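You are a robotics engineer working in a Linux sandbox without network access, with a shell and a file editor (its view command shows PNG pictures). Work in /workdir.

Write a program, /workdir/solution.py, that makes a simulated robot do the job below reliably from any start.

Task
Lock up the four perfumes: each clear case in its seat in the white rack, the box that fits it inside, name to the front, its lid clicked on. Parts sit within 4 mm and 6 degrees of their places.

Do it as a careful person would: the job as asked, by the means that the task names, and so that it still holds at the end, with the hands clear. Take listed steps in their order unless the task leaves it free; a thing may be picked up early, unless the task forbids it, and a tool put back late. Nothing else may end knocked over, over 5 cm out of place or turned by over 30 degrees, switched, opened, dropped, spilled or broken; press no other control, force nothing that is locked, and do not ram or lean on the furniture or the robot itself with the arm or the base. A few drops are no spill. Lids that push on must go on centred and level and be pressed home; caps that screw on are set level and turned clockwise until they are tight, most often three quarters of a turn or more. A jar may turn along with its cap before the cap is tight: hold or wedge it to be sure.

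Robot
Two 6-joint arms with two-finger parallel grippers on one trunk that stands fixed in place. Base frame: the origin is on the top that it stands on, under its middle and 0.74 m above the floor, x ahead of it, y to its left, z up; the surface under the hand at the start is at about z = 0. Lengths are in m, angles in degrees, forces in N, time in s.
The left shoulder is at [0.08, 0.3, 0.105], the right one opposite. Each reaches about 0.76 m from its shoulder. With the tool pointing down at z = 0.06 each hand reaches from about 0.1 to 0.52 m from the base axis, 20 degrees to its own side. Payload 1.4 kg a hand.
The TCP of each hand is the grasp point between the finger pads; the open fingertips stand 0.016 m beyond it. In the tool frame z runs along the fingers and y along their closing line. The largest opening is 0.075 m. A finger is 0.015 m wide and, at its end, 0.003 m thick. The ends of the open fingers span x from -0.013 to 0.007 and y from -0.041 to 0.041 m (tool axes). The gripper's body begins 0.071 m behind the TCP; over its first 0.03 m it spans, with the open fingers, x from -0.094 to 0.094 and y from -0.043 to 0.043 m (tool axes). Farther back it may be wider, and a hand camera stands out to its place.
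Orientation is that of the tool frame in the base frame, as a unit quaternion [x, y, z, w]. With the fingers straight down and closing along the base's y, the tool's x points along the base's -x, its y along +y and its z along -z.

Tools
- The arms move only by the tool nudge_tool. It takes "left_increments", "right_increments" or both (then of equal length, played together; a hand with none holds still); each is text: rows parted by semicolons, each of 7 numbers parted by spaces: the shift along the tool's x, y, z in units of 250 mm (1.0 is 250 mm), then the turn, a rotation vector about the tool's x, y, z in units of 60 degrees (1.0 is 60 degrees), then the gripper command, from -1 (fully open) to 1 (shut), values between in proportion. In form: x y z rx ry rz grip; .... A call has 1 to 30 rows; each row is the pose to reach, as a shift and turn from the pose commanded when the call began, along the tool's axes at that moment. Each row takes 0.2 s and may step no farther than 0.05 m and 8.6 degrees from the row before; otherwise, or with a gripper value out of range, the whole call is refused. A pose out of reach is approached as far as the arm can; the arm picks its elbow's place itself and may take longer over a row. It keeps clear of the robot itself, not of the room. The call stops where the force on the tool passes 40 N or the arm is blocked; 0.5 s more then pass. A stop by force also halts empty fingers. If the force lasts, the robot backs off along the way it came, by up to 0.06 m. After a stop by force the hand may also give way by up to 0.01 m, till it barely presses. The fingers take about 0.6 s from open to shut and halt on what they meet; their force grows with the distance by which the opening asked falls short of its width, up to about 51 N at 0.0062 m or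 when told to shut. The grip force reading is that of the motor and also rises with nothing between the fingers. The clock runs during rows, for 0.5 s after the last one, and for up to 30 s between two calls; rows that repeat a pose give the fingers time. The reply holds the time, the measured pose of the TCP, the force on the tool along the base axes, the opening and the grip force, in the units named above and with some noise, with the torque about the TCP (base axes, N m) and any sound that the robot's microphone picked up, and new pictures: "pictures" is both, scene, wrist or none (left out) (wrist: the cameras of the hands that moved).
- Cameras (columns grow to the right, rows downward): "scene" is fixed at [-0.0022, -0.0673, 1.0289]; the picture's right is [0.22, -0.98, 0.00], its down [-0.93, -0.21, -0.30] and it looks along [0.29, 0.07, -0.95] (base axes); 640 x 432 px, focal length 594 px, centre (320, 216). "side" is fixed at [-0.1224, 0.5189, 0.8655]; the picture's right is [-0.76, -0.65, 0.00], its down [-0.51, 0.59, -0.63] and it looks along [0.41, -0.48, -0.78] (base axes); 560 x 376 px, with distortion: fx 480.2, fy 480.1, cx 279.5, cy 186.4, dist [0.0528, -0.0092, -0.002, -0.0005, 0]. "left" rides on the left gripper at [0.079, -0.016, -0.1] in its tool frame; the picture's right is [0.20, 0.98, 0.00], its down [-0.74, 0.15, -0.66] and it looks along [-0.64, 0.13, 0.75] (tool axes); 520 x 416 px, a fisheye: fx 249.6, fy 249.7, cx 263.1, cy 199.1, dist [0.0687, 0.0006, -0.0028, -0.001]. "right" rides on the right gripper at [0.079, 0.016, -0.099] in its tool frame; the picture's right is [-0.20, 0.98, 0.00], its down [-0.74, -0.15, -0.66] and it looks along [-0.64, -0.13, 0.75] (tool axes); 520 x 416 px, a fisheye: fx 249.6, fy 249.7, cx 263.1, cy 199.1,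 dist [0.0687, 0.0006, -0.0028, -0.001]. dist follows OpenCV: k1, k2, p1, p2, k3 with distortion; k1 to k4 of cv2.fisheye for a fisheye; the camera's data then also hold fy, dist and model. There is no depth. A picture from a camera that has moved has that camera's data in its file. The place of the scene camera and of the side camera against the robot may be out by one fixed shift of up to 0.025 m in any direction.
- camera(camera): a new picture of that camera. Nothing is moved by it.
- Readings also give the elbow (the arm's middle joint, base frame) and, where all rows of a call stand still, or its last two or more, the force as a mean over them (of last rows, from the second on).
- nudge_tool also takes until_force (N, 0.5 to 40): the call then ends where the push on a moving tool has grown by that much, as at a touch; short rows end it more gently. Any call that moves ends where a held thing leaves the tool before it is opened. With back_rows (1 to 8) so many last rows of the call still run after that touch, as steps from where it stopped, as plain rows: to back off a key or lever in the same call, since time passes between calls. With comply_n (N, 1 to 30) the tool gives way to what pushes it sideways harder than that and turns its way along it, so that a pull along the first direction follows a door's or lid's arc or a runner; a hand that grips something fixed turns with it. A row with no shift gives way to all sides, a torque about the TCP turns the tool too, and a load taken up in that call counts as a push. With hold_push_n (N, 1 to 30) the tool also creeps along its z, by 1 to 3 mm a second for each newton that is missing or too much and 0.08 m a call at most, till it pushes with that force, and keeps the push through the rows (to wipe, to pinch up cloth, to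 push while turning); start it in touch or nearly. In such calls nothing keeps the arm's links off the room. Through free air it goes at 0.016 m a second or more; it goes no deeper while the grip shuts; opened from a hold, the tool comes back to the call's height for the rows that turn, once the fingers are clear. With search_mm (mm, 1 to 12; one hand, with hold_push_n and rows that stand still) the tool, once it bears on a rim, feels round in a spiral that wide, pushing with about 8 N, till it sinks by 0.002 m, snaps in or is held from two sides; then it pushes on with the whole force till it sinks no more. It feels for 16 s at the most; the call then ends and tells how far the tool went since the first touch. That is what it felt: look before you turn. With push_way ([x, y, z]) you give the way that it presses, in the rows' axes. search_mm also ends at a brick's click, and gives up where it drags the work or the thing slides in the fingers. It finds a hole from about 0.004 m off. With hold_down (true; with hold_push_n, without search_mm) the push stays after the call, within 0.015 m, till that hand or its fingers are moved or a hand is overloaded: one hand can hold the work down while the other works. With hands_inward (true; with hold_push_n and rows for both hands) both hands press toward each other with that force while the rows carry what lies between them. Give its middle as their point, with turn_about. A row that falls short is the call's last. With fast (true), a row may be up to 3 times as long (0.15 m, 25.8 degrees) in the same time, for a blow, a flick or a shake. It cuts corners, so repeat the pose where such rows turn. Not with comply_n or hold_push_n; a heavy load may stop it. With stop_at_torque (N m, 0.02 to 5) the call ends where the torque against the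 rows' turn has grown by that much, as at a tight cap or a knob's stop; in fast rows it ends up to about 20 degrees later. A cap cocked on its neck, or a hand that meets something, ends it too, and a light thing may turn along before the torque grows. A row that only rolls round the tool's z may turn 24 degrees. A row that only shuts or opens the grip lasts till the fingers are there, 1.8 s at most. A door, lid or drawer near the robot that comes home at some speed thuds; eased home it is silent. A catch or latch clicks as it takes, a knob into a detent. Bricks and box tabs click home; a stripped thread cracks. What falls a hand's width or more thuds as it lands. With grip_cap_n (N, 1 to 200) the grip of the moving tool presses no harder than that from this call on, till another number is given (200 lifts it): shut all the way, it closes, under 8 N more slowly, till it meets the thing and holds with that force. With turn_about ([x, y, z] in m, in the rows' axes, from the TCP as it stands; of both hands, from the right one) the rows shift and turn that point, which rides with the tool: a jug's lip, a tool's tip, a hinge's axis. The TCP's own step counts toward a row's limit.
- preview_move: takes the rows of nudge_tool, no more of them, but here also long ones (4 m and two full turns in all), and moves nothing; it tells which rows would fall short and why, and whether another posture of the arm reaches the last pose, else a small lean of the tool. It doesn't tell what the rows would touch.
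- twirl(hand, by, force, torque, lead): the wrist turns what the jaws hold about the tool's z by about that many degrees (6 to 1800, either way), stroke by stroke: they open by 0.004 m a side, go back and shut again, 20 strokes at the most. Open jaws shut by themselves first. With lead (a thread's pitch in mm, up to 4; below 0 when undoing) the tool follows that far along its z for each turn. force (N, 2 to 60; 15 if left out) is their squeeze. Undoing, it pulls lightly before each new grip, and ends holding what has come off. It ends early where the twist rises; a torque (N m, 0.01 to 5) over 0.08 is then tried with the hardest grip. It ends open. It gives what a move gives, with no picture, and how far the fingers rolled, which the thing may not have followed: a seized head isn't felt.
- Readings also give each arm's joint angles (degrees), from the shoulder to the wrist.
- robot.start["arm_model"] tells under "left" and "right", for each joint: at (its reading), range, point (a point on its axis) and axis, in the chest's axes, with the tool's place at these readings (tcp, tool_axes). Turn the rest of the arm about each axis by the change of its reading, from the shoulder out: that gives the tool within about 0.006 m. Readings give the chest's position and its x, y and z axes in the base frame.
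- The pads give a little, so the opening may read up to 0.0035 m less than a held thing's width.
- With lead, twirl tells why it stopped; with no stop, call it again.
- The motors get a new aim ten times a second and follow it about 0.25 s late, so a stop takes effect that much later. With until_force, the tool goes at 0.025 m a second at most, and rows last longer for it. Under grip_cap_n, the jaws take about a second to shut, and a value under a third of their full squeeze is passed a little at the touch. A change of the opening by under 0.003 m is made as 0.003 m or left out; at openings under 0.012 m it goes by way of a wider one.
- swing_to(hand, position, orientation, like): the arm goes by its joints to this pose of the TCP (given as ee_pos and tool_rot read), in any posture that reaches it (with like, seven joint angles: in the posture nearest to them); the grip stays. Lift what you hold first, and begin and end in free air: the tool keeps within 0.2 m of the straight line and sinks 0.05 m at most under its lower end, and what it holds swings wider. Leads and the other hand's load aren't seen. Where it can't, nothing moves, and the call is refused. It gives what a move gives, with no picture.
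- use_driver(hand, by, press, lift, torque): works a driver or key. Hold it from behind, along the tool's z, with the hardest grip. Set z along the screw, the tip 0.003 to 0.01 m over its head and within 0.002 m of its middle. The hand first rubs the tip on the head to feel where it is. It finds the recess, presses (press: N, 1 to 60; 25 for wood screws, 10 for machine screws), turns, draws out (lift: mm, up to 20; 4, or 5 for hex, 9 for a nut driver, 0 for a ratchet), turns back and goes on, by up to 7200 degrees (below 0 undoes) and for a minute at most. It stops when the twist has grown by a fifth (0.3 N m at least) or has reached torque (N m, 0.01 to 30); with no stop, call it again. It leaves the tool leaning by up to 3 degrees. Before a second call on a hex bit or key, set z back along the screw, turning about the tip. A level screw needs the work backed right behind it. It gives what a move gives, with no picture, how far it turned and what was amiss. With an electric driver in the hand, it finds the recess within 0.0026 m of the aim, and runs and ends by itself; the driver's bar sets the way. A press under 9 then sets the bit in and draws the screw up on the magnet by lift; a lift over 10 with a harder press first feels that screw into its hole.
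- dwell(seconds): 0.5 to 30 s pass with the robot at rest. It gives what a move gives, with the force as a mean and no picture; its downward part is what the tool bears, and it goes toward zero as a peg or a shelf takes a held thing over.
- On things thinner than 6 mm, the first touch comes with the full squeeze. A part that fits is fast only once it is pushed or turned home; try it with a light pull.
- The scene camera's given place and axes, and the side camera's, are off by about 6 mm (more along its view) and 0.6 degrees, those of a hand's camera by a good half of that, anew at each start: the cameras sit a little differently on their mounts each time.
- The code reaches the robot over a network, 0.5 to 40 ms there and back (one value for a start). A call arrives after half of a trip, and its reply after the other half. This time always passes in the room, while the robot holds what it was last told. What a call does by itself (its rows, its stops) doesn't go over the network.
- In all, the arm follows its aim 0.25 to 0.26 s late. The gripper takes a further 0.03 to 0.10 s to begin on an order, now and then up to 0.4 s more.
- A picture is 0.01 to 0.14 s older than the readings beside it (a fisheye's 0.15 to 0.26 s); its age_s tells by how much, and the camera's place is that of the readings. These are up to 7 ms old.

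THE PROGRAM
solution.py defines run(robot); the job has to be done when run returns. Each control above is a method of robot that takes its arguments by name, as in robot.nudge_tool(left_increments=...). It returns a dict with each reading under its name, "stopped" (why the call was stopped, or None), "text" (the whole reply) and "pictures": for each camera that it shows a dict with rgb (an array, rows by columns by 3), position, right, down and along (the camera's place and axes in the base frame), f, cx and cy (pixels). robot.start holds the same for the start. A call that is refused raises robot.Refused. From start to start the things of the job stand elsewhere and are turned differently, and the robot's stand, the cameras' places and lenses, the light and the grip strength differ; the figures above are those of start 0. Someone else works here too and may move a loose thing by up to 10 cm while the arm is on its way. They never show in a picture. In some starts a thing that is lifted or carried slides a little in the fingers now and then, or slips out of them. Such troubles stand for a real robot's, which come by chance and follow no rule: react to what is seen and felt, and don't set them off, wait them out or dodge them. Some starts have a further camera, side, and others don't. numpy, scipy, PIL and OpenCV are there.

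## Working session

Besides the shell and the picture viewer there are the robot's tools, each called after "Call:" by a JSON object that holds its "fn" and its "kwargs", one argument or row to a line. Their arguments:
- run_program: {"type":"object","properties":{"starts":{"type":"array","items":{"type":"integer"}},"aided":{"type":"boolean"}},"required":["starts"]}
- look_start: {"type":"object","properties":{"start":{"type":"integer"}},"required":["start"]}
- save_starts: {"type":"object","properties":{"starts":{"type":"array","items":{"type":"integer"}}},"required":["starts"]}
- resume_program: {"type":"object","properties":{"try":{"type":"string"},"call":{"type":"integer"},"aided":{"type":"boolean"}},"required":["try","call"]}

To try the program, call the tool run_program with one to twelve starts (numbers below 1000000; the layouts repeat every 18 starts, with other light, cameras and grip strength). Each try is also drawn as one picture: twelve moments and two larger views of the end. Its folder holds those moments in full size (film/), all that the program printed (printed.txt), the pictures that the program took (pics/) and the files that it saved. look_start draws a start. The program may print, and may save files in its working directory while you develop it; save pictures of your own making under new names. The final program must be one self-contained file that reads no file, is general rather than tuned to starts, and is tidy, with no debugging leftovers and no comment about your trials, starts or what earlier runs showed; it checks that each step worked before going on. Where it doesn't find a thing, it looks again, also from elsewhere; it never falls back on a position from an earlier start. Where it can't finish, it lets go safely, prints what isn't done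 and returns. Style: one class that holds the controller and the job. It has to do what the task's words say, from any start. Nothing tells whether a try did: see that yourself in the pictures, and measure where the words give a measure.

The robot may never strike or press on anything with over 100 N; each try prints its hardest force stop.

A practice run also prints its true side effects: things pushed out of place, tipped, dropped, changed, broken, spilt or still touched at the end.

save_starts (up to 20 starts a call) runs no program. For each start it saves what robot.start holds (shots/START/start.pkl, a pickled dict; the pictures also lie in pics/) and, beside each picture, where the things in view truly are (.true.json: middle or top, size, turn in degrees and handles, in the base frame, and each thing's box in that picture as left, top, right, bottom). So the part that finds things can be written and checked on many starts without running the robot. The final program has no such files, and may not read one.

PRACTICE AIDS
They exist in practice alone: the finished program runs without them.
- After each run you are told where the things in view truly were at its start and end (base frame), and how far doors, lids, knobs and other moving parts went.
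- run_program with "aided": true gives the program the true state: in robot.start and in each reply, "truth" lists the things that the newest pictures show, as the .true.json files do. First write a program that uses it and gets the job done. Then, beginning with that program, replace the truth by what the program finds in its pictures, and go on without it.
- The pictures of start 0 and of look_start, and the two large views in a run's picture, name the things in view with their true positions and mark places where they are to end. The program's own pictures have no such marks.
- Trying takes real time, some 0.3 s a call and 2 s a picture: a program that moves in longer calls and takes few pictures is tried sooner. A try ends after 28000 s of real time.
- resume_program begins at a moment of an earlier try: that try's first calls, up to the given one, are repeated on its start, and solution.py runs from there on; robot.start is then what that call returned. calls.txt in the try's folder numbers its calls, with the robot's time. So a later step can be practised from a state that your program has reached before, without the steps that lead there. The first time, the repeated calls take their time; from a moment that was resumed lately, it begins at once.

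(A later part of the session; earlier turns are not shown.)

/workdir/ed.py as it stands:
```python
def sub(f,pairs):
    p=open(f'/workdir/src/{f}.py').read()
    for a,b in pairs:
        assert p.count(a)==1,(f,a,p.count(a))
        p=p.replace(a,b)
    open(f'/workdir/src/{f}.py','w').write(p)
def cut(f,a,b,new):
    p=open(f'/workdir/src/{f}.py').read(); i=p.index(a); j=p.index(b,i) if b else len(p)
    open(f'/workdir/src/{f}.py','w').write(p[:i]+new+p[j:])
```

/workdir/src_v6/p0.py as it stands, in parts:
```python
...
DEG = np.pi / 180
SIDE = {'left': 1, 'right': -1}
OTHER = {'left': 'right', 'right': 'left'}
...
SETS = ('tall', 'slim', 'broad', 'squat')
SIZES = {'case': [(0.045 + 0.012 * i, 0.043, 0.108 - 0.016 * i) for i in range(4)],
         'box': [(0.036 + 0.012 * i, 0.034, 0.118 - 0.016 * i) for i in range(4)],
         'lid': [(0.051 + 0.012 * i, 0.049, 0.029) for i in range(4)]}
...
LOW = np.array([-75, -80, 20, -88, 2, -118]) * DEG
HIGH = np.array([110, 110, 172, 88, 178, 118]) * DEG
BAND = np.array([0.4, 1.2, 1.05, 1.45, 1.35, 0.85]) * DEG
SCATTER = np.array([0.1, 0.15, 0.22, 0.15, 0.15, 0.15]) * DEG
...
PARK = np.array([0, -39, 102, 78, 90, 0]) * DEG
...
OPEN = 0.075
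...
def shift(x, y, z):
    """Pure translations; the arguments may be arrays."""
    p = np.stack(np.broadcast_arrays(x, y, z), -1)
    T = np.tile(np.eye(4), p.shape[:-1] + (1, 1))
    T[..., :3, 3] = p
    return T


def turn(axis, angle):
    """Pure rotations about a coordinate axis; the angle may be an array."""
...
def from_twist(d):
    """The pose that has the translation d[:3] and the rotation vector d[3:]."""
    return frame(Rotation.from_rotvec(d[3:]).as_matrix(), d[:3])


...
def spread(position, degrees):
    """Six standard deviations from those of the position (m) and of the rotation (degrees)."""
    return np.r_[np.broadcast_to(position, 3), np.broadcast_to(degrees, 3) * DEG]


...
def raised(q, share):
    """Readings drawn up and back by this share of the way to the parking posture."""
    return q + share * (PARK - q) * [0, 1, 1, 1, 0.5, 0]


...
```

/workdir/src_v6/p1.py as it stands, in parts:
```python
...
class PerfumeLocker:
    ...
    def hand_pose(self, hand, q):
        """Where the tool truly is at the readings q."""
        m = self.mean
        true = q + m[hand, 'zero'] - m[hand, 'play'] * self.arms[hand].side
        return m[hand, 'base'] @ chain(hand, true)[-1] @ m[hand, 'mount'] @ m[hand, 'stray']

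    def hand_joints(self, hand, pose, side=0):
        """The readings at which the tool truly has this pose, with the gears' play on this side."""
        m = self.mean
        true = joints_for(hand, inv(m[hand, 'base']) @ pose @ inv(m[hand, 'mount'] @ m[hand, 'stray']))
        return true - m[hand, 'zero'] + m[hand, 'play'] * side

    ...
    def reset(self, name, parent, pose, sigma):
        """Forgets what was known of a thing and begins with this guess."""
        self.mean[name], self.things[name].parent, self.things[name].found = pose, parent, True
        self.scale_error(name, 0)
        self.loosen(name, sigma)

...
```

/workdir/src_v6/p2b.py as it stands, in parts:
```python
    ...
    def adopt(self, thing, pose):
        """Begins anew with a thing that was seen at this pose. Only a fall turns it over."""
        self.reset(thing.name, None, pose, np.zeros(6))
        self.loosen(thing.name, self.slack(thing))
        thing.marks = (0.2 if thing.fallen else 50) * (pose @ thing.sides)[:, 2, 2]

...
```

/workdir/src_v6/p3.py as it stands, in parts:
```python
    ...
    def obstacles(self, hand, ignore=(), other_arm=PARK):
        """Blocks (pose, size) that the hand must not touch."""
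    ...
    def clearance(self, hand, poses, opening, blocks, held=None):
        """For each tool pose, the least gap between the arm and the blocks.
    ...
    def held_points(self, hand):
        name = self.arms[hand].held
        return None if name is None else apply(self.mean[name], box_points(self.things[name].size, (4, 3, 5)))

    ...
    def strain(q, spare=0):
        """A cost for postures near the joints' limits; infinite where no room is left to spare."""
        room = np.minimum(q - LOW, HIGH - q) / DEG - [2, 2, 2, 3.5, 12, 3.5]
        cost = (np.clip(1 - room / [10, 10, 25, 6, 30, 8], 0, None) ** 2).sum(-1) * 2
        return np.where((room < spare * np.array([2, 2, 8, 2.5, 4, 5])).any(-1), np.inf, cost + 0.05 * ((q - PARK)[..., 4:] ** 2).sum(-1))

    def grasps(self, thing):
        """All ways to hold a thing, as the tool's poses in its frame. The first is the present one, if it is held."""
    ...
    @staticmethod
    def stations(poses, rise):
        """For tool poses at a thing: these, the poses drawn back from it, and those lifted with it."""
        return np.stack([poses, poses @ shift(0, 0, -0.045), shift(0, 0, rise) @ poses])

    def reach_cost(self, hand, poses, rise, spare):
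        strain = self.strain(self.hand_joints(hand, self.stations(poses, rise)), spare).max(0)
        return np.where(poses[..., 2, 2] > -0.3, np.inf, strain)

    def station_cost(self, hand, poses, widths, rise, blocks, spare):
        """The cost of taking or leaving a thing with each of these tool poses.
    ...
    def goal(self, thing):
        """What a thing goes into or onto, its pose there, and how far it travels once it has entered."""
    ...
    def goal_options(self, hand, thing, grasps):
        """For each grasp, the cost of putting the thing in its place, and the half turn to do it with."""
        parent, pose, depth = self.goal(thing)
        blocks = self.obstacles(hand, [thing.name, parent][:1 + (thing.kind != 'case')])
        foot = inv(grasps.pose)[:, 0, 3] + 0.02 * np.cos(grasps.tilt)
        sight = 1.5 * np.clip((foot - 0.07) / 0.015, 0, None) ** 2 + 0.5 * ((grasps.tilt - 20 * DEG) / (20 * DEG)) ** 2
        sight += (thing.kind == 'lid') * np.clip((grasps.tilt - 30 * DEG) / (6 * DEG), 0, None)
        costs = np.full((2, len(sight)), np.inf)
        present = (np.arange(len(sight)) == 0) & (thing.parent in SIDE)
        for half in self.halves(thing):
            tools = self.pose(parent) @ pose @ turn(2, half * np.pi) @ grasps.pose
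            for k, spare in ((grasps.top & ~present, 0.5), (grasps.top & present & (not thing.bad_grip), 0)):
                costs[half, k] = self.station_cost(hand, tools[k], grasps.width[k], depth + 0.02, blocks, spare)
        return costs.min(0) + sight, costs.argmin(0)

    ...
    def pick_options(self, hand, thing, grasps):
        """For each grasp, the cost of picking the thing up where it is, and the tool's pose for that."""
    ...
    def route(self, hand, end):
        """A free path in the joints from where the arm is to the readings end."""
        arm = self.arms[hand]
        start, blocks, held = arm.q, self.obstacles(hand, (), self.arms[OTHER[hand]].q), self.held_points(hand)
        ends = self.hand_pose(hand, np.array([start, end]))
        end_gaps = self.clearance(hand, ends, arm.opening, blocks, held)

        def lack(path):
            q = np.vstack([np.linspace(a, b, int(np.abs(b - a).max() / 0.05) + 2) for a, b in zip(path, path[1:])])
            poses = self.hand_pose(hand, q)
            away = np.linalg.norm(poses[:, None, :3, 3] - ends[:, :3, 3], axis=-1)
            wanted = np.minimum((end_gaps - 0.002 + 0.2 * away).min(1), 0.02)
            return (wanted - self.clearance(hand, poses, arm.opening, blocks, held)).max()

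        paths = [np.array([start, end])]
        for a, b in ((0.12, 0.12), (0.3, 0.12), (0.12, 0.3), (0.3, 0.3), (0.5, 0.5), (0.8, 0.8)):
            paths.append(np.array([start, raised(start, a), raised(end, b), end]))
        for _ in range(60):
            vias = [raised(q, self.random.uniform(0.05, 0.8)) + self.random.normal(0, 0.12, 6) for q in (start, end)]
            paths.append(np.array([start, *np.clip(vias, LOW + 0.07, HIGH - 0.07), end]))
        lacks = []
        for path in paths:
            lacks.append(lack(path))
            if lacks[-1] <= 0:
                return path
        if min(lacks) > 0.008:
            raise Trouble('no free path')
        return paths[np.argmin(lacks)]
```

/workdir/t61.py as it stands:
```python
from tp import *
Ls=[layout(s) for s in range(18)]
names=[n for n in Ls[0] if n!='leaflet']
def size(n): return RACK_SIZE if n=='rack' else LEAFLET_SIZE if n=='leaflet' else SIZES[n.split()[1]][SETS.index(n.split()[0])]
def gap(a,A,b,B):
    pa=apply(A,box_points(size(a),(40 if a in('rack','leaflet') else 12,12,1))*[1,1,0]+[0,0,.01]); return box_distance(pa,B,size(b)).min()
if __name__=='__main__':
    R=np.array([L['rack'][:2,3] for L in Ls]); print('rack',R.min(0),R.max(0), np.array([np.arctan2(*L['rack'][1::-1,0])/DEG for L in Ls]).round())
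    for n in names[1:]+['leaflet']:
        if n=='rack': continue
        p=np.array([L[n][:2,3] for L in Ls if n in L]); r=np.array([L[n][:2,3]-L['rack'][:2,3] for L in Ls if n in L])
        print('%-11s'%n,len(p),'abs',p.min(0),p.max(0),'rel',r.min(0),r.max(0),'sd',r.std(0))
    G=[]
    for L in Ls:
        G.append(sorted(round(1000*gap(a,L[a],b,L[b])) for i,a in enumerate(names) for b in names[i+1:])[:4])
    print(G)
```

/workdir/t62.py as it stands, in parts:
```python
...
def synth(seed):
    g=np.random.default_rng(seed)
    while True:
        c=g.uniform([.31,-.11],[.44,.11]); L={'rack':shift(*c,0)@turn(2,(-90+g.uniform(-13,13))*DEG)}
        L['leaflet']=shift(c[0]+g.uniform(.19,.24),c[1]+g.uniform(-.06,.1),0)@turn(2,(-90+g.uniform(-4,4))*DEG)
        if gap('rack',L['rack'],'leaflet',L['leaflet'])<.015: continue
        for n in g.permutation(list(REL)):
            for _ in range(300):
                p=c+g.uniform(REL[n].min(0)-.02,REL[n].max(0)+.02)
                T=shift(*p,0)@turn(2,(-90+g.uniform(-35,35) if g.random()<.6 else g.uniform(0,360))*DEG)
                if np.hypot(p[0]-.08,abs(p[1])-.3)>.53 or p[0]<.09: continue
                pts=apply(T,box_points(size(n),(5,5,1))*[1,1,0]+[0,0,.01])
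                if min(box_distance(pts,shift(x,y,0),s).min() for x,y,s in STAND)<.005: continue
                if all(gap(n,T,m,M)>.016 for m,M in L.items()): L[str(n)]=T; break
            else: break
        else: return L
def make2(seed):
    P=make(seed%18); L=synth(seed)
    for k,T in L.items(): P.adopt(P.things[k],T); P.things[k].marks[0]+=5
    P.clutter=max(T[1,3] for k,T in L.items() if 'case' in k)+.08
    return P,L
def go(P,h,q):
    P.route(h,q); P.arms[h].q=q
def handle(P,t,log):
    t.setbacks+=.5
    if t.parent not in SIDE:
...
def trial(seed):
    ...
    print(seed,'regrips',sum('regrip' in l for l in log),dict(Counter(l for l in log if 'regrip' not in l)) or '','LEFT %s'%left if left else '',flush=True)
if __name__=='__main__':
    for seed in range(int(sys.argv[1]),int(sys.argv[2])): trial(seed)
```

```bash
cd /workdir; export OMP_NUM_THREADS=1 OPENBLAS_NUM_THREADS=1; sleep 150; cat v/syn_a.txt v/syn_b.txt | wc -l; cat v/syn_a.txt v/syn_b.txt | grep -E "\{|LEFT|Error" | cut -c1-160 | tail -12; cat > t63.py <<'EOF'
from t62 import *
for seed in map(int,sys.argv[1:]):
    P,L=make2(seed); f=lambda T:'%s %.0f'%(T[:2,3],np.arctan2(T[1,0],T[0,0])/DEG)
    print(seed,'rack',f(L['rack']),'leaflet',f(L['leaflet']),'| lids',[f(L[n+' lid']) for n in SETS])
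    for kind in SIZES:
        out=[]
        for n in SETS:
            t=P.things[f'{n} {kind}']; g=P.grasps(t); c=[P.goal_options(h,t,g)[0] for h in SIDE]
            out.append('%s %s'%(n,[(round(float(x.min()),1),int(np.isfinite(x).sum())) for x in c]))
            par,pose,_=P.goal(t); P.reset(t.name,par,pose,np.zeros(6))
        print('  ',kind,*out)
EOF
python3 t63.py 82 98 118 114
```

```text
151
25 regrips 2 {'broad lid DRAG': 1} 
29 regrips 3 {'squat lid DRAG': 1} 
36 regrips 3 {'squat lid DRAG': 1} 
49 regrips 2 {'squat case DRAG': 1} 
79 regrips 3 {'squat lid !there is no way to its place': 32} LEFT ['squat lid']
82 regrips 2 {'slim lid !there is no way to its place': 32} LEFT ['slim lid']
98 regrips 2 {'slim lid !there is no way to its place': 32} LEFT ['slim lid']
114 regrips 2 {'broad lid !it is out of reach': 32} LEFT ['broad lid']
118 regrips 2 {'slim lid !there is no way to its place': 32} LEFT ['slim lid']
126 regrips 3 {'squat lid DRAG': 1} 
138 regrips 2 {'broad lid DRAG': 1} 
141 regrips 2 {'slim lid !there is no way to its place': 32} LEFT ['slim lid']
82 rack [0.44  0.078] -97 leaflet [0.679 0.083] -86 | lids ['[ 0.316 -0.035] 14', '[0.351 0.077] -99', '[ 0.244 -0.091] -69', '[0.295 0.212] -87']
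   case tall [(0.0, 22), (8.1, 2)] slim [(0.5, 32), (1.4, 10)] broad [(0.1, 34), (0.2, 30)] squat [(0.9, 2), (0.0, 12)]
   box tall [(0.2, 7), (inf, 0)] slim [(0.0, 8), (inf, 0)] broad [(0.0, 8), (0.8, 7)] squat [(0.3, 7), (0.1, 18)]
   lid tall [(0.0, 20), (inf, 0)] slim [(inf, 0), (inf, 0)] broad [(1.7, 8), (1.1, 8)] squat [(inf, 0), (0.0, 20)]
98 rack [0.433 0.077] -101 leaflet [0.637 0.031] -91 | lids ['[ 0.272 -0.044] -58', '[0.353 0.235] -105', '[0.168 0.003] -98', '[0.266 0.178] -63']
   case tall [(0.0, 22), (7.2, 2)] slim [(0.5, 24), (1.0, 8)] broad [(0.2, 38), (0.1, 30)] squat [(0.6, 4), (0.0, 18)]
   box tall [(0.2, 7), (inf, 0)] slim [(0.0, 8), (inf, 0)] broad [(0.0, 8), (0.5, 8)] squat [(0.1, 8), (0.0, 18)]
   lid tall [(0.0, 20), (inf, 0)] slim [(inf, 0), (inf, 0)] broad [(2.6, 6), (0.3, 8)] squat [(inf, 0), (0.0, 22)]
118 rack [0.431 0.096] -96 leaflet [0.632 0.121] -94 | lids ['[ 0.319 -0.01 ] -12', '[0.319 0.16 ] -82', '[0.245 0.012] -125', '[0.227 0.161] -79']
   case tall [(0.0, 22), (inf, 0)] slim [(0.5, 40), (1.5, 6)] broad [(0.1, 38), (0.3, 26)] squat [(0.1, 4), (0.0, 22)]
   box tall [(0.2, 7), (inf, 0)] slim [(0.0, 8), (inf, 0)] broad [(0.0, 9), (0.9, 6)] squat [(0.2, 8), (0.1, 18)]
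   lid tall [(0.0, 20), (inf, 0)] slim [(inf, 0), (inf, 0)] broad [(0.9, 12), (1.2, 6)] squat [(0.7, 2), (0.0, 20)]
114 rack [ 0.405 -0.079] -92 leaflet [ 0.63  -0.041] -89 | lids ['[ 0.241 -0.182] -91', '[ 0.278 -0.07 ] -55', '[ 0.156 -0.292] -88', '[0.134 0.131] -83']
   case tall [(0.0, 44), (0.3, 28)] slim [(0.2, 26), (0.0, 38)] broad [(0.9, 12), (0.1, 64)] squat [(inf, 0), (0.1, 22)]
   box tall [(1.2, 12), (7.9, 4)] slim [(0.7, 10), (0.4, 9)] broad [(1.4, 4), (0.0, 21)] squat [(inf, 0), (0.0, 32)]
   lid tall [(0.0, 48), (1.5, 20)] slim [(1.3, 4), (0.1, 10)] broad [(inf, 0), (0.1, 28)] squat [(inf, 0), (0.1, 46)]
```

```bash
cd /workdir; export OMP_NUM_THREADS=1 OPENBLAS_NUM_THREADS=1; cat > t64.py <<'EOF'
from t62 import *
def stage(P,upto):
    for kind in SIZES:
        for n in SETS:
            t=P.things[f'{n} {kind}']
            if t.name==upto: return t
            par,pose,_=P.goal(t); P.reset(t.name,par,pose,np.zeros(6))
if __name__=='__main__':
  for a in sys.argv[1:]:
    seed,name=a.split(':'); P,L=make2(int(seed)); t=stage(P,name.replace('_',' ')); g=P.grasps(t); par,pose,depth=P.goal(t)
    print(a,L['rack'][:2,3],np.arctan2(*L['rack'][1::-1,0])/DEG)
    for h in SIDE:
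        blocks=P.obstacles(h,[t.name,par]); tools=P.pose(par)@pose@g.pose
        r5=P.reach_cost(h,tools,depth+.02,.5); r0=P.reach_cost(h,tools,depth+.02,0)
        for k in np.flatnonzero(g.top&np.isfinite(r0)):
            st=P.stations(tools[k:k+1],depth+.02); gaps=[P.clearance(h,st,min(g.width[k]+.012,OPEN),[b]).min() for b in blocks]; j=np.argmin(gaps)
            print(' ',h,'w%d t%d'%(g.width[k]*1000,round(g.tilt[k]/DEG)),'z',tools[k][:3,2].round(2),'r %.1f %.1f gap %.1f'%(r0[k],r5[k],gaps[j]*1000),np.round(blocks[j][1],3),'q',(P.hand_joints(h,st[2,0])/DEG).round())
EOF
python3 t64.py 82:slim_lid 79:squat_lid | cut -c1-170
```

```text
82:slim_lid [0.44  0.078] -97.34015361726557
  left w63 t15 z [ 0.26 -0.03 -0.97] r 0.0 0.0 gap 2.0 [0.051 0.049 0.029] q [22. 31. 56. 78. 94. 14.]
  left w63 t20 z [ 0.34 -0.04 -0.94] r 0.0 0.0 gap 2.0 [0.051 0.049 0.029] q [23. 25. 66. 70. 95. 14.]
  left w63 t25 z [ 0.42 -0.05 -0.91] r 0.0 0.0 gap 2.0 [0.051 0.049 0.029] q [23. 20. 74. 62. 97. 14.]
  left w63 t30 z [ 0.5  -0.06 -0.87] r 0.0 0.0 gap 2.0 [0.051 0.049 0.029] q [24. 15. 82. 54. 98. 14.]
  left w63 t35 z [ 0.57 -0.07 -0.82] r 0.0 0.0 gap 2.0 [0.051 0.049 0.029] q [ 24.  11.  89.  46. 100.  14.]
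  left w63 t40 z [ 0.64 -0.08 -0.77] r 0.0 0.0 gap 2.0 [0.051 0.049 0.029] q [ 25.   7.  96.  39. 101.  14.]
  left w63 t45 z [ 0.7  -0.09 -0.71] r 0.0 0.0 gap 2.0 [0.051 0.049 0.029] q [ 26.   3. 103.  31. 103.  13.]
  left w63 t50 z [ 0.76 -0.1  -0.64] r 0.0 0.0 gap 2.0 [0.051 0.049 0.029] q [ 26.  -1. 109.  23. 105.  13.]
  left w63 t55 z [ 0.81 -0.1  -0.57] r 0.0 0.0 gap 2.0 [0.051 0.049 0.029] q [ 27.  -4. 115.  15. 106.  12.]
  left w63 t60 z [ 0.86 -0.11 -0.5 ] r 0.0 0.0 gap 2.0 [0.051 0.049 0.029] q [ 28.  -6. 121.   7. 108.  11.]
  left w49 t-50 z [-0.1  -0.76 -0.64] r 2.1 inf gap -14.1 [0.051 0.049 0.029] q [ 0. 34. 74. 80. 41. 79.]
  left w49 t-45 z [-0.09 -0.7  -0.71] r 1.7 inf gap -6.5 [0.051 0.049 0.029] q [ 1. 33. 73. 80. 45. 82.]
  left w49 t-40 z [-0.08 -0.64 -0.77] r 1.6 inf gap -2.9 [0.051 0.049 0.029] q [ 2. 32. 71. 81. 50. 84.]
  left w49 t-35 z [-0.07 -0.57 -0.82] r 1.8 inf gap -0.5 [0.051 0.049 0.029] q [ 4. 31. 70. 82. 55. 86.]
  right w49 t50 z [ 0.1   0.76 -0.64] r 0.3 0.3 gap 0.7 [0.06  0.034 0.086] q [ 43.  49.  38.  51.  60. -28.]
  right w49 t55 z [ 0.1   0.81 -0.57] r 0.0 0.0 gap -9.3 [0.06  0.034 0.086] q [ 42.  42.  53.  38.  58. -26.]
  right w49 t60 z [ 0.11  0.86 -0.5 ] r 0.0 0.0 gap -16.8 [0.06  0.034 0.086] q [ 41.  38.  63.  27.  55. -24.]
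79:squat_lid [ 0.43  -0.094] -78.9998847959431
  left w49 t55 z [ 0.16 -0.8  -0.57] r 2.0 inf gap -29.9 [0.069 0.043 0.076] q [ 48.  63.  22.  44.  65. -19.]
  left w49 t60 z [ 0.17 -0.85 -0.5 ] r 0.0 0.0 gap -33.4 [0.069 0.043 0.076] q [ 47.  53.  45.  26.  63. -17.]
```

```bash
cd /workdir; export OMP_NUM_THREADS=1 OPENBLAS_NUM_THREADS=1; cat > t65.py <<'EOF'
from t64 import *
P,L=make2(79); t=stage(P,'squat lid'); g=P.grasps(t); par,pose,depth=P.goal(t); h='right'
tools=P.pose(par)@pose@g.pose; print(depth)
for k in np.flatnonzero(g.top)[::2]:
    st=P.stations(tools[k],depth+.02); q=P.hand_joints(h,st)/DEG
    print('t%d'%round(g.tilt[k]/DEG),tools[k][:3,2].round(2),q[0].round(),q[1].round(),q[2].round())
EOF
python3 t65.py
```

```text
0.020499999999999997
t-50 [-0.15  0.75 -0.64] [-9. 47. 71. 85. 44. 60.] [-13.  50.  58.  98.  46.  55.] [-9. 45. 65. 93. 44. 60.]
t-40 [-0.12  0.63 -0.77] [-7. 41. 73. 80. 52. 67.] [-11.  44.  61.  93.  53.  62.] [-7. 40. 66. 89. 52. 67.]
t-30 [-0.1   0.49 -0.87] [-5. 37. 74. 77. 61. 72.] [-8. 39. 63. 89. 62. 69.] [-5. 37. 66. 86. 61. 72.]
t-20 [-0.07  0.34 -0.94] [-2. 34. 75. 75. 71. 76.] [-4. 35. 64. 86. 71. 74.] [-2. 34. 66. 85. 71. 76.]
t-10 [-0.03  0.17 -0.98] [ 2. 31. 76. 75. 80. 81.] [ 1. 32. 64. 85. 80. 80.] [ 2. 32. 66. 84. 80. 81.]
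t0 [ 0.  0. -1.] [ 6. 30. 76. 74. 90. 85.] [ 6. 31. 64. 85. 90. 85.] [ 6. 30. 66. 84. 90. 85.]
t10 [ 0.03 -0.17 -0.98] [ 10.  29.  75.  75. 100.  89.] [ 11.  30.  64.  86. 100.  90.] [ 10.  30.  65.  85. 100.  89.]
t20 [ 0.07 -0.34 -0.94] [ 14.  30.  74.  77. 110.  93.] [ 16.  31.  63.  88. 110.  96.] [ 14.  31.  64.  86. 110.  93.]
t30 [ 0.1  -0.49 -0.87] [ 18.  32.  73.  79. 120.  98.] [ 21.  34.  61.  91. 119. 102.] [ 18.  32.  63.  89. 120.  98.]
t40 [ 0.12 -0.63 -0.77] [ 22.  35.  71.  84. 129. 105.] [ 26.  38.  58.  97. 128. 110.] [ 22.  35.  61.  93. 129. 105.]
t50 [ 0.15 -0.75 -0.64] [ 26.  39.  68.  90. 138. 112.] [ 30.  44.  54. 104. 136. 119.] [ 26.  39.  58.  99. 138. 112.]
t60 [ 0.17 -0.85 -0.5 ] [ 29.  45.  64.  99. 146. 123.] [ 34.  51.  48. 114. 143. 130.] [ 29.  45.  55. 109. 146. 123.]
t-45 [ 0.13 -0.69 -0.71] [ 32.  46.  69.  85. 131. -61.] [ 36.  49.  56.  98. 130. -57.] [ 32.  44.  62.  93. 131. -61.]
t-35 [ 0.11 -0.56 -0.82] [ 30.  41.  71.  81. 123. -67.] [ 33.  43.  59.  93. 122. -63.] [ 30.  40.  63.  89. 123. -67.]
t-25 [ 0.08 -0.41 -0.91] [ 27.  37.  73.  78. 114. -72.] [ 30.  38.  61.  89. 114. -70.] [ 27.  36.  64.  87. 114. -72.]
t-15 [ 0.05 -0.25 -0.97] [ 24.  33.  74.  76. 105. -77.] [ 26.  35.  62.  87. 105. -75.] [ 24.  34.  65.  85. 105. -77.]
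t-5 [ 0.02 -0.09 -1.  ] [ 20.  31.  75.  75.  95. -81.] [ 21.  32.  63.  86.  95. -80.] [ 20.  32.  65.  84.  95. -81.]
t5 [-0.02  0.09 -1.  ] [ 16.  30.  75.  75.  85. -85.] [ 16.  30.  64.  85.  85. -85.] [ 16.  30.  65.  84.  85. -85.]
t15 [-0.05  0.25 -0.97] [ 12.  29.  75.  75.  75. -89.] [ 10.  30.  64.  86.  75. -91.] [ 12.  30.  65.  85.  75. -89.]
t25 [-0.08  0.41 -0.91] [  8.  30.  75.  77.  65. -94.] [  5.  32.  63.  88.  65. -97.] [  8.  31.  64.  86.  65. -94.]
t35 [-0.11  0.56 -0.82] [  4.  32.  74.  80.  55. -99.] [  -0.   34.   61.   92.   56. -103.] [  4.  33.  64.  89.  55. -99.]
t45 [-0.13  0.69 -0.71] [  -0.   35.   72.   84.   46. -106.] [  -4.   39.   59.   97.   47. -111.] [  -0.   35.   62.   93.   46. -106.]
t55 [-0.16  0.8  -0.57] [  -4.   40.   69.   91.   38. -114.] [  -8.   45.   55.  105.   39. -121.] [  -4.   40.   60.  100.   38. -114.]
```

```bash
cd /workdir; export OMP_NUM_THREADS=1 OPENBLAS_NUM_THREADS=1; python3 - <<'EOF'
from ed import *
sub('p3',[("""        room = np.minimum(q - LOW, HIGH - q) / DEG - [2, 2, 2, 3.5, 12, 3.5]
        cost = (np.clip(1 - room / [10, 10, 25, 6, 30, 8], 0, None) ** 2).sum(-1) * 2
        return np.where((room < spare * np.array([2, 2, 8, 2.5, 4, 5])).any(-1), np.inf, cost + 0.05 * ((q - PARK)[..., 4:] ** 2).sum(-1))
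""","""        room = np.minimum(q - LOW, HIGH - q) / DEG - MARGIN
        cost = 2 * (np.clip(1 - room / [10, 10, 25, 6, 30, 8], 0, None) ** 2).sum(-1) + 0.05 * ((q - PARK)[..., 4:] ** 2).sum(-1)
        return np.where((room < np.maximum(spare * np.array([2, 2, 8, 2.5, 4, 5]), -MARGIN)).any(-1), np.inf, cost)
"""),
("""        \"\"\"For each grasp, the cost of putting the thing in its place, and the half turn to do it with.\"\"\"
""","""        \"\"\"For each grasp, the cost of putting the thing in its place, and the half turn to do it with.

        The usual room to spare is given up only at a high cost.
        \"\"\"
"""),
("""                costs[half, k] = self.station_cost(hand, tools[k], grasps.width[k], depth + 0.02, blocks, spare)
""","""                costs[half, k] = np.min([self.station_cost(hand, tools[k], grasps.width[k], depth + 0.02, blocks, spare - cut) + 14 * cut
                                         for cut in (0, 0.5, 1)], 0)
""")])
sub('p0',[("BAND = np.array(","MARGIN = np.array([2, 2, 2, 3.5, 12, 3.5])\nBAND = np.array(")])
EOF
python3 - <<'EOF'
import re
s=open('/workdir/t62.py').read()
s=s.replace("""    P.clutter=max(T[1,3] for k,T in L.items() if 'case' in k)+.08
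    return P,L""","""    P.clutter=max(T[1,3] for k,T in L.items() if 'case' in k)+.08
    if seed>=1000:
        g=np.random.default_rng(seed+5)
        for h in SIDE:
            P.mean[h,'zero']=g.normal(0,1.5*DEG,6); P.mean[h,'base']=from_twist(g.normal(0,spread(.007,.5))); P.mean[h,'mount']=from_twist(g.normal(0,spread(.003,1.2)))
    return P,L""").replace("L=synth(seed)","L=synth(seed) if seed<5000 else {'leaflet':P.pose('leaflet'),**Ls[seed%18]}").replace("[.44,.11]","[.44 if seed<1000 else .43,.11]")
open('/workdir/t62.py','w').write(s)
EOF
for s in 79 82 98 118 141; do python3 t62.py $s $((s+1)); done
(python3 t62.py 1000 1100 > v/syn_a.txt 2>&1 &); (python3 t62.py 5004 5112 > v/syn_b.txt 2>&1 &) ; sleep 500
```

```text
79 regrips 3  
82 regrips 2  
98 regrips 2  
118 regrips 2  
141 regrips 2  
```

```bash
cd /workdir; sleep 420; wc -l v/syn_a.txt v/syn_b.txt; cat v/syn_a.txt v/syn_b.txt | grep -E "\{|LEFT|Error" | cut -c1-200
```

```text
  76 v/syn_a.txt
  88 v/syn_b.txt
 164 total
1006 regrips 2 {'squat case !no free path': 15} 
1010 regrips 3 {'squat case !it is out of reach': 1, 'squat case DRAG': 1} 
1015 regrips 2 {'slim box !it is out of reach': 32} LEFT ['slim box', 'slim lid']
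1022 regrips 2 {'squat case DRAG': 1} 
1032 regrips 2 {'squat lid !there is no way to its place': 32} LEFT ['squat lid']
1038 regrips 2 {'squat lid DRAG': 1} 
1044 regrips 2 {'tall case !it is out of reach': 32} LEFT ['tall case', 'tall box', 'tall lid']
1046 regrips 2 {'squat lid DRAG': 1} 
1058 regrips 1 {'tall lid assist no place to look from': 1} 
1065 regrips 2 {'squat lid !there is no way to its place': 32} LEFT ['squat lid']
5007 regrips 2 {'tall box !no free path': 9} 
```

```bash
cd /workdir; export OMP_NUM_THREADS=1 OPENBLAS_NUM_THREADS=1; cat > t66.py <<'EOF'
from t64 import *
f=lambda T:'%s %.0f'%(T[:2,3],np.arctan2(T[1,0],T[0,0])/DEG)
for seed,name in ((1015,'slim box'),(1044,'tall case'),(1006,'squat case'),(5007,'tall box'),(1010,'squat case'),(1022,'squat case'),(1038,'squat lid'),(1046,'squat lid')):
    P,L=make2(seed); t=P.things[name]
    print(seed,name,f(L[name]),'rack',f(L['rack']),'near',sorted((round(1000*gap(name,L[name],m,M)),m) for m,M in L.items() if m!=name)[:3])
for seed in (1032,1065):
    P,L=make2(seed); t=stage(P,'squat lid'); g=P.grasps(t); par,pose,depth=P.goal(t); h='right'; tools=P.pose(par)@pose@g.pose
    print(seed,f(L['rack']),P.mean[h,'zero']/DEG,P.mean[h,'base'][:3,3])
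    q=P.hand_joints(h,P.stations(tools[g.top],depth+.02))/DEG; k=q[...,3].max(0).argmin(); print(q[:,k].round())
EOF
python3 t66.py;  cat v/syn_a.txt v/syn_b.txt | grep -E "\{|LEFT|Error" | cut -c1-200 | grep -E "^(10[7-9]|509|51)"
```

```text
1015 slim box [ 0.182 -0.343] -76 rack [0.353 0.024] -86 near [(127, 'broad box'), (175, 'tall box'), (205, 'rack')]
1044 tall case [0.18  0.323] -124 rack [0.311 0.079] -102 near [(30, 'squat lid'), (37, 'squat case'), (119, 'rack')]
1006 squat case [0.2   0.319] -107 rack [0.35  0.022] -95 near [(16, 'tall case'), (62, 'squat lid'), (86, 'broad case')]
5007 tall box [ 0.534 -0.23 ] -81 rack [0.41  0.005] -81 near [(22, 'squat box'), (35, 'leaflet'), (61, 'rack')]
1010 squat case [0.162 0.272] -95 rack [0.321 0.008] -79 near [(29, 'tall case'), (47, 'slim lid'), (86, 'rack')]
1022 squat case [0.164 0.319] -75 rack [0.31  0.092] -88 near [(20, 'slim lid'), (27, 'tall case'), (69, 'rack')]
1038 squat lid [0.091 0.052] -87 rack [ 0.349 -0.088] -93 near [(58, 'squat case'), (100, 'slim lid'), (157, 'broad lid')]
1046 squat lid [0.201 0.187] 137 rack [0.321 0.069] -86 near [(23, 'rack'), (33, 'squat case'), (57, 'slim lid')]
1032 [ 0.415 -0.058] -77 [-1.201 -1.088  1.101 -0.716  1.987 -1.247] [-0.008  0.003 -0.004]
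[[ 20.  31.  70.  77.  74. -84.]
 [ 18.  32.  57.  89.  74. -86.]
 [ 20.  32.  58.  87.  74. -84.]]
1065 [ 0.43  -0.065] -81 [-0.424 -0.304  0.192 -4.002 -3.191  0.419] [-0.008 -0.005 -0.007]
[[ 1. 31. 79. 77. 72. 83.]
 [-1. 32. 68. 87. 73. 81.]
 [ 1. 31. 70. 86. 72. 83.]]
1076 regrips 4 {'squat lid DRAG': 1} 
```

```bash
cd /workdir; export OMP_NUM_THREADS=1 OPENBLAS_NUM_THREADS=1; python3 - <<'EOF'
from ed import *
sub('p3',[("""    def stations(poses, rise):
        \"\"\"For tool poses at a thing: these, the poses drawn back from it, and those lifted with it.\"\"\"
        return np.stack([poses, poses @ shift(0, 0, -0.045), shift(0, 0, rise) @ poses])
""","""    def stations(poses, rise, back=0.045):
        \"\"\"For tool poses at a thing: these, the poses drawn back from it, and those lifted with it.\"\"\"
        return np.stack([poses, poses @ shift(0, 0, -back), shift(0, 0, rise) @ poses])
"""),
("""        strain = self.strain(self.hand_joints(hand, self.stations(poses, rise)), spare).max(0)
        return np.where(poses[..., 2, 2] > -0.3, np.inf, strain)
""","""        stations = self.stations(poses, rise, 0.028 if spare < 0 else 0.045)
        return np.where(poses[..., 2, 2] > -0.3, np.inf, self.strain(self.hand_joints(hand, stations), spare).max(0))
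"""),
("""                costs[half, k] = np.min([self.station_cost(hand, tools[k], grasps.width[k], depth + 0.02, blocks, spare - cut) + 14 * cut
                                         for cut in (0, 0.5, 1)], 0)
""","""                costs[half, k] = np.min([self.station_cost(hand, tools[k], grasps.width[k], depth + 0.02 * (1 - cut), blocks, spare - cut)
                                         + 14 * cut for cut in (0, 0.5, 1)], 0)
""")])
EOF
for s in 1032 1065; do python3 t62.py $s $((s+1)); done
cat > t67.py <<'EOF'
from t64 import *
import t62
def go(P,h,q):
    try: P.route(h,q)
    except Trouble:
        a=P.arms[h]; blocks=P.obstacles(h,(),P.arms[OTHER[h]].q); held=P.held_points(h)
        for nm,x in (('start',a.q),('up.12',raised(a.q,.12)),('up.3',raised(a.q,.3)),('end',q)):
            T=P.hand_pose(h,x)[None]; gaps=[P.clearance(h,T,a.opening,[b],held)[0] for b in blocks]; j=np.argmin(gaps)
            print(' ',nm,h,a.held,(x/DEG).round(),T[0,:3,3],'gap %.1f'%(gaps[j]*1000),np.round(blocks[j][1],3))
        sys.exit()
    P.arms[h].q=q
t62.go=go; trial(int(sys.argv[1]))
EOF
python3 t67.py 5007; python3 t67.py 1006
cat > t68.py <<'EOF'
from t64 import *
P,L=make2(5004)
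for n in P.things: P.things[n].found=n=='rack'
P.clutter=.6; P.mean['rack']=shift(.42,0,0)@turn(2,-np.pi/2)
for h in SIDE: P.mean[h,'zero']*=0; P.mean[h,'base']=np.eye(4); P.mean[h,'mount']=np.eye(4)
for name in ('tall case','squat case','slim box','squat box','tall lid','squat lid'):
    t=P.things[name]; row=[]
    for az in (-60,0,45):
        for r in (.11,.12,.13,.14,.15):
            ok=0
            for yaw in range(0,180,15):
                P.adopt(t,shift(.06+r*np.cos(az*DEG),.3+r*np.sin(az*DEG),0)@turn(2,yaw*DEG)); g=P.grasps(t)
                ok+=np.isfinite(P.pick_options('left',t,g)[0]).any()
            row.append('%2d'%ok)
        row.append('|')
    t.found=False; print('%-11s'%name,*row)
EOF
python3 t68.py
```

```text
1032 regrips 2  
1065 regrips 3  
  start right tall box [  9.  10. 103.  18.  92.   1.] [ 0.534 -0.23   0.144] gap 22.2 [0.072 0.034 0.07 ]
  up.12 right tall box [  9.   4. 103.  25.  92.   1.] [ 0.506 -0.234  0.17 ] gap -8.8 [0.072 0.034 0.07 ]
  up.3 right tall box [  9.  -5. 103.  36.  91.   1.] [ 0.458 -0.24   0.204] gap 19.5 [0.072 0.034 0.07 ]
  end right tall box [ 66.  50.  41.  39. 100.   7.] [0.35  0.26  0.144] gap 16.2 [0.2  0.13 0.22]
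  start left squat case [ 52.  -5. 142.  67. 110. -46.] [0.191 0.288 0.06 ] gap 11.3 [0.045 0.043 0.108]
  up.12 left squat case [ 52.  -9. 137.  68. 109. -46.] [0.204 0.267 0.079] gap 0.2 [0.045 0.043 0.108]
  up.3 left squat case [ 52. -15. 130.  70. 107. -46.] [0.22  0.241 0.116] gap -19.4 [0.045 0.043 0.108]
  end left squat case [ 59.  26. 102.  51.  56.  90.] [ 0.157 -0.062  0.06 ] gap 30.0 [4 4 1]
tall case   11 12 12 12 12 | 12 12 12 12 12 | 12 12 12 12 12 |
squat case  11 12 12 12 12 | 12 12 12 12 12 | 11 12 12 12 12 |
slim box    12 12 12 12 12 | 12 12 12 12 12 | 12 12 12 12 12 |
squat box   12 12 12 12 12 | 12 12 12 12 12 | 12 12 12 12 12 |
tall lid     2 11 12 12 12 | 12 12 12 12 12 |  8 12 12 12 12 |
squat lid    1  6  8 12 12 | 11 12 12 12 12 |  4  9 12 12 12 |
```

```bash
cd /workdir; export OMP_NUM_THREADS=1 OPENBLAS_NUM_THREADS=1; python3 - <<'EOF'
from ed import *
sub('p3',[("""        for _ in range(60):
            vias =""","""        for height in (0.05, 0.1):
            a, b = np.clip(self.hand_joints(hand, shift(0, 0, height) @ ends), LOW + 0.07, HIGH - 0.07)
            paths += [np.array([start, a, raised(a, share), raised(b, share), b, end]) for share in (0.1, 0.3, 0.5)]
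        for _ in range(60):
            vias =""")])
EOF
for s in 5007 1006; do python3 t62.py $s $((s+1)); done
cat > t69.py <<'EOF'
from t64 import *
for seed,name,h in ((1015,'slim box','right'),(1044,'tall case','left'),(1010,'squat case','left')):
    P,L=make2(seed); t=P.things[name]; g=P.grasps(t); print(seed,P.mean[h,'zero']/DEG,P.mean[h,'base'][:3,3],'finite picks',np.isfinite(P.pick_options(h,t,g)[0]).sum())
    tools=P.pose(name)@g.pose; blocks=P.obstacles(h,[name]); r0=P.reach_cost(h,tools,.03,0)
    for k in np.flatnonzero(np.isfinite(r0))[:8]:
        st=P.stations(tools[k:k+1],.03); gaps=[P.clearance(h,st,min(g.width[k]+.012,OPEN),[b]).min() for b in blocks]; j=np.argmin(gaps)
        print(' ',h,'w%d t%d'%(g.width[k]*1000,round(g.tilt[k]/DEG)),'z',tools[k][:3,2].round(2),'r %.1f gap %.1f'%(r0[k],gaps[j]*1000),np.round(blocks[j][1],3),'q',(P.hand_joints(h,st[0,0])/DEG).round())
EOF
python3 t69.py
```

```text
5007 regrips 2 {'tall box !no free path': 9} 
1006 regrips 2 {'squat case !no free path': 15} 
1015 [-1.901  1.056 -1.168 -4.026 -1.289 -1.128] [ 0.007 -0.002 -0.004] finite picks 0
1044 [ 0.217 -0.897 -0.189 -1.459  1.25   0.548] [ 0.008 -0.005  0.   ] finite picks 0
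  left w43 t20 z [ 0.53  0.78 -0.34] r 0.4 gap -35.7 [0.13 0.12 0.16] q [ 88.  24. 155.  70. 122. -14.]
  left w43 t25 z [ 0.51  0.75 -0.42] r 0.7 gap -37.7 [0.13 0.12 0.16] q [ 87.  16. 156.  70. 121. -17.]
  left w43 t30 z [ 0.49  0.71 -0.5 ] r 1.2 gap -36.2 [0.13 0.12 0.16] q [ 86.   8. 156.  72. 120. -21.]
  left w43 t35 z [ 0.46  0.68 -0.57] r 1.9 gap -37.1 [0.13 0.12 0.16] q [ 85.   1. 157.  73. 120. -25.]
1010 [-2.034 -1.279  0.452  1.682 -0.358  0.208] [ 0.004 -0.015 -0.009] finite picks 0
  left w43 t40 z [ 0.06  0.76 -0.64] r 1.4 gap -19.2 [0.063 0.049 0.029] q [ 69.  19. 132.  74. 110. -20.]
  left w43 t45 z [ 0.06  0.7  -0.71] r 0.8 gap -10.9 [0.063 0.049 0.029] q [ 68.  14. 134.  72. 109. -22.]
  left w43 t50 z [ 0.05  0.64 -0.77] r 0.4 gap -2.5 [0.063 0.049 0.029] q [ 67.   9. 135.  71. 108. -25.]
  left w43 t55 z [ 0.05  0.57 -0.82] r 0.1 gap 0.6 [0.13 0.12 0.16] q [ 65.   3. 137.  70. 107. -27.]
  left w43 t60 z [ 0.04  0.5  -0.87] r 0.0 gap -0.6 [0.13 0.12 0.16] q [ 63.  -2. 138.  68. 105. -30.]
  left w43 t35 z [-0.07 -0.82 -0.57] r 1.3 gap -60.0 [2.   1.   0.11] q [-57.  21. 134.  73.  69.  16.]
  left w43 t40 z [-0.06 -0.76 -0.64] r 0.8 gap -40.5 [2.   1.   0.11] q [-56.  16. 136.  72.  69.  19.]
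  left w43 t45 z [-0.06 -0.7  -0.71] r 0.4 gap -31.6 [2.   1.   0.11] q [-55.  10. 137.  71.  71.  21.]
```

```bash
cd /workdir; export OMP_NUM_THREADS=1 OPENBLAS_NUM_THREADS=1; cat > t70.py <<'EOF'
from t64 import *
for seed,name,h in ((1015,'slim box','right'),(1044,'tall case','left'),(1010,'squat case','left'),(1022,'squat case','left'),(1038,'squat lid','left'),(1046,'squat lid','left')):
    P,L=make2(seed); t=P.things[name]; g=P.grasps(t); print(seed,name)
    tools=P.pose(name)@g.pose; blocks=P.obstacles(h,[name]); st=P.stations(tools,.03); q=P.hand_joints(h,st)
    room=(np.minimum(q-LOW,HIGH-q)/DEG-MARGIN).min((0,2)); room[tools[:,2,2]>-.3]=-99; n=0
    for k in np.argsort(-room):
        gaps=[P.clearance(h,st[:,k:k+1],min(g.width[k]+.012,OPEN),[b]).min() for b in blocks]; j=np.argmin(gaps)
        if gaps[j]<-.004: continue
        print(' ',h,'w%d t%d'%(g.width[k]*1000,round(g.tilt[k]/DEG)),'room %.1f gap %.1f'%(room[k],gaps[j]*1000),np.round(blocks[j][1],3),*(q[:,k]/DEG).round().astype(int)); n+=1
        if n==3: break
EOF
python3 t70.py; sed -i 's/^    except Trouble:$/    except Trouble:\n        global N; N+=1/; s/^def go/N=0\ndef go/' t67.py; python3 t67.py 5007 | tail -1
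```

```text
1015 slim box
  right w48 t10 room -2.3 gap -0.5 [0.13 0.12 0.16] [-17 -38 136  77  85 -32] [-20 -37 126  87  85 -35] [-18 -37 129  83  85 -33]
  right w48 t5 room -3.4 gap 7.0 [0.13 0.12 0.16] [-14 -33 135  78  88 -29] [-15 -33 124  88  88 -31] [-14 -33 127  84  88 -30]
  right w48 t60 room -4.4 gap 12.2 [0.036 0.034 0.118] [ -1   5 128  79 100 -15] [  1   6 117  89  99 -13] [ -1   2 124  86 100 -15]
1044 tall case
  left w45 t60 room -2.4 gap 5.1 [0.081 0.043 0.06 ] [ 11   4 129  77 100 -19] [ 13   5 119  87  99 -17] [ 11   1 125  84 100 -19]
  left w43 t10 room -2.5 gap 0.8 [0.13 0.12 0.16] [-18 -37 134  77  95  38] [-15 -36 123  87  96  41] [-18 -35 126  83  95  38]
  left w43 t60 room -2.8 gap 9.5 [0.081 0.043 0.06 ] [-38   6 127  77  80  17] [-39   7 117  87  80  15] [-38   3 123  85  80  17]
1010 squat case
  left w43 t60 room 5.6 gap -0.6 [0.13 0.12 0.16] [ 63  -2 138  68 105 -30] [ 67  -2 128  79 103 -27] [ 63  -5 133  76 105 -30]
  left w43 t55 room 4.6 gap 0.6 [0.13 0.12 0.16] [ 65   3 137  70 107 -27] [ 69   4 127  80 105 -24] [ 65   0 133  78 107 -27]
  left w43 t50 room 3.4 gap -2.5 [0.063 0.049 0.029] [ 67   9 135  71 108 -25] [ 70   9 125  81 106 -22] [ 67   4 132  79 108 -25]
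1022 squat case
  left w43 t60 room 9.2 gap 4.6 [0.13 0.12 0.16] [ 39  -4 145  64 104 -38] [ 42  -5 136  75 103 -34] [ 39  -9 141  73 104 -38]
  left w43 t55 room 8.4 gap 4.0 [0.063 0.049 0.029] [ 40   1 144  65 106 -35] [ 44   0 134  76 104 -31] [ 40  -4 140  73 106 -35]
  left w43 t50 room 7.4 gap 3.8 [0.063 0.049 0.029] [ 42   6 142  66 108 -32] [ 46   6 133  77 105 -28] [ 42   1 139  74 108 -32]
1038 squat lid
1046 squat lid
  left w49 t-5 room 22.5 gap 1.5 [0.13 0.12 0.16] [ 39  -2 130  51  94  -4] [ 40  -5 122  62  94  -4] [ 39  -5 125  58  94  -4]
  left w49 t-10 room 19.0 gap 7.0 [4 4 1] [ 40   3 126  55  94  -3] [ 40   1 118  65  94  -3] [ 40   0 122  62  94  -3]
  left w49 t-15 room 15.4 gap 6.7 [4 4 1] [ 40   8 122  58  95  -3] [ 40   6 113  69  95  -3] [ 40   5 118  66  95  -3]
  end right tall box [ 66.  50.  41.  39. 100.   7.] [0.35  0.26  0.144] gap 16.2 [0.2  0.13 0.22]
```

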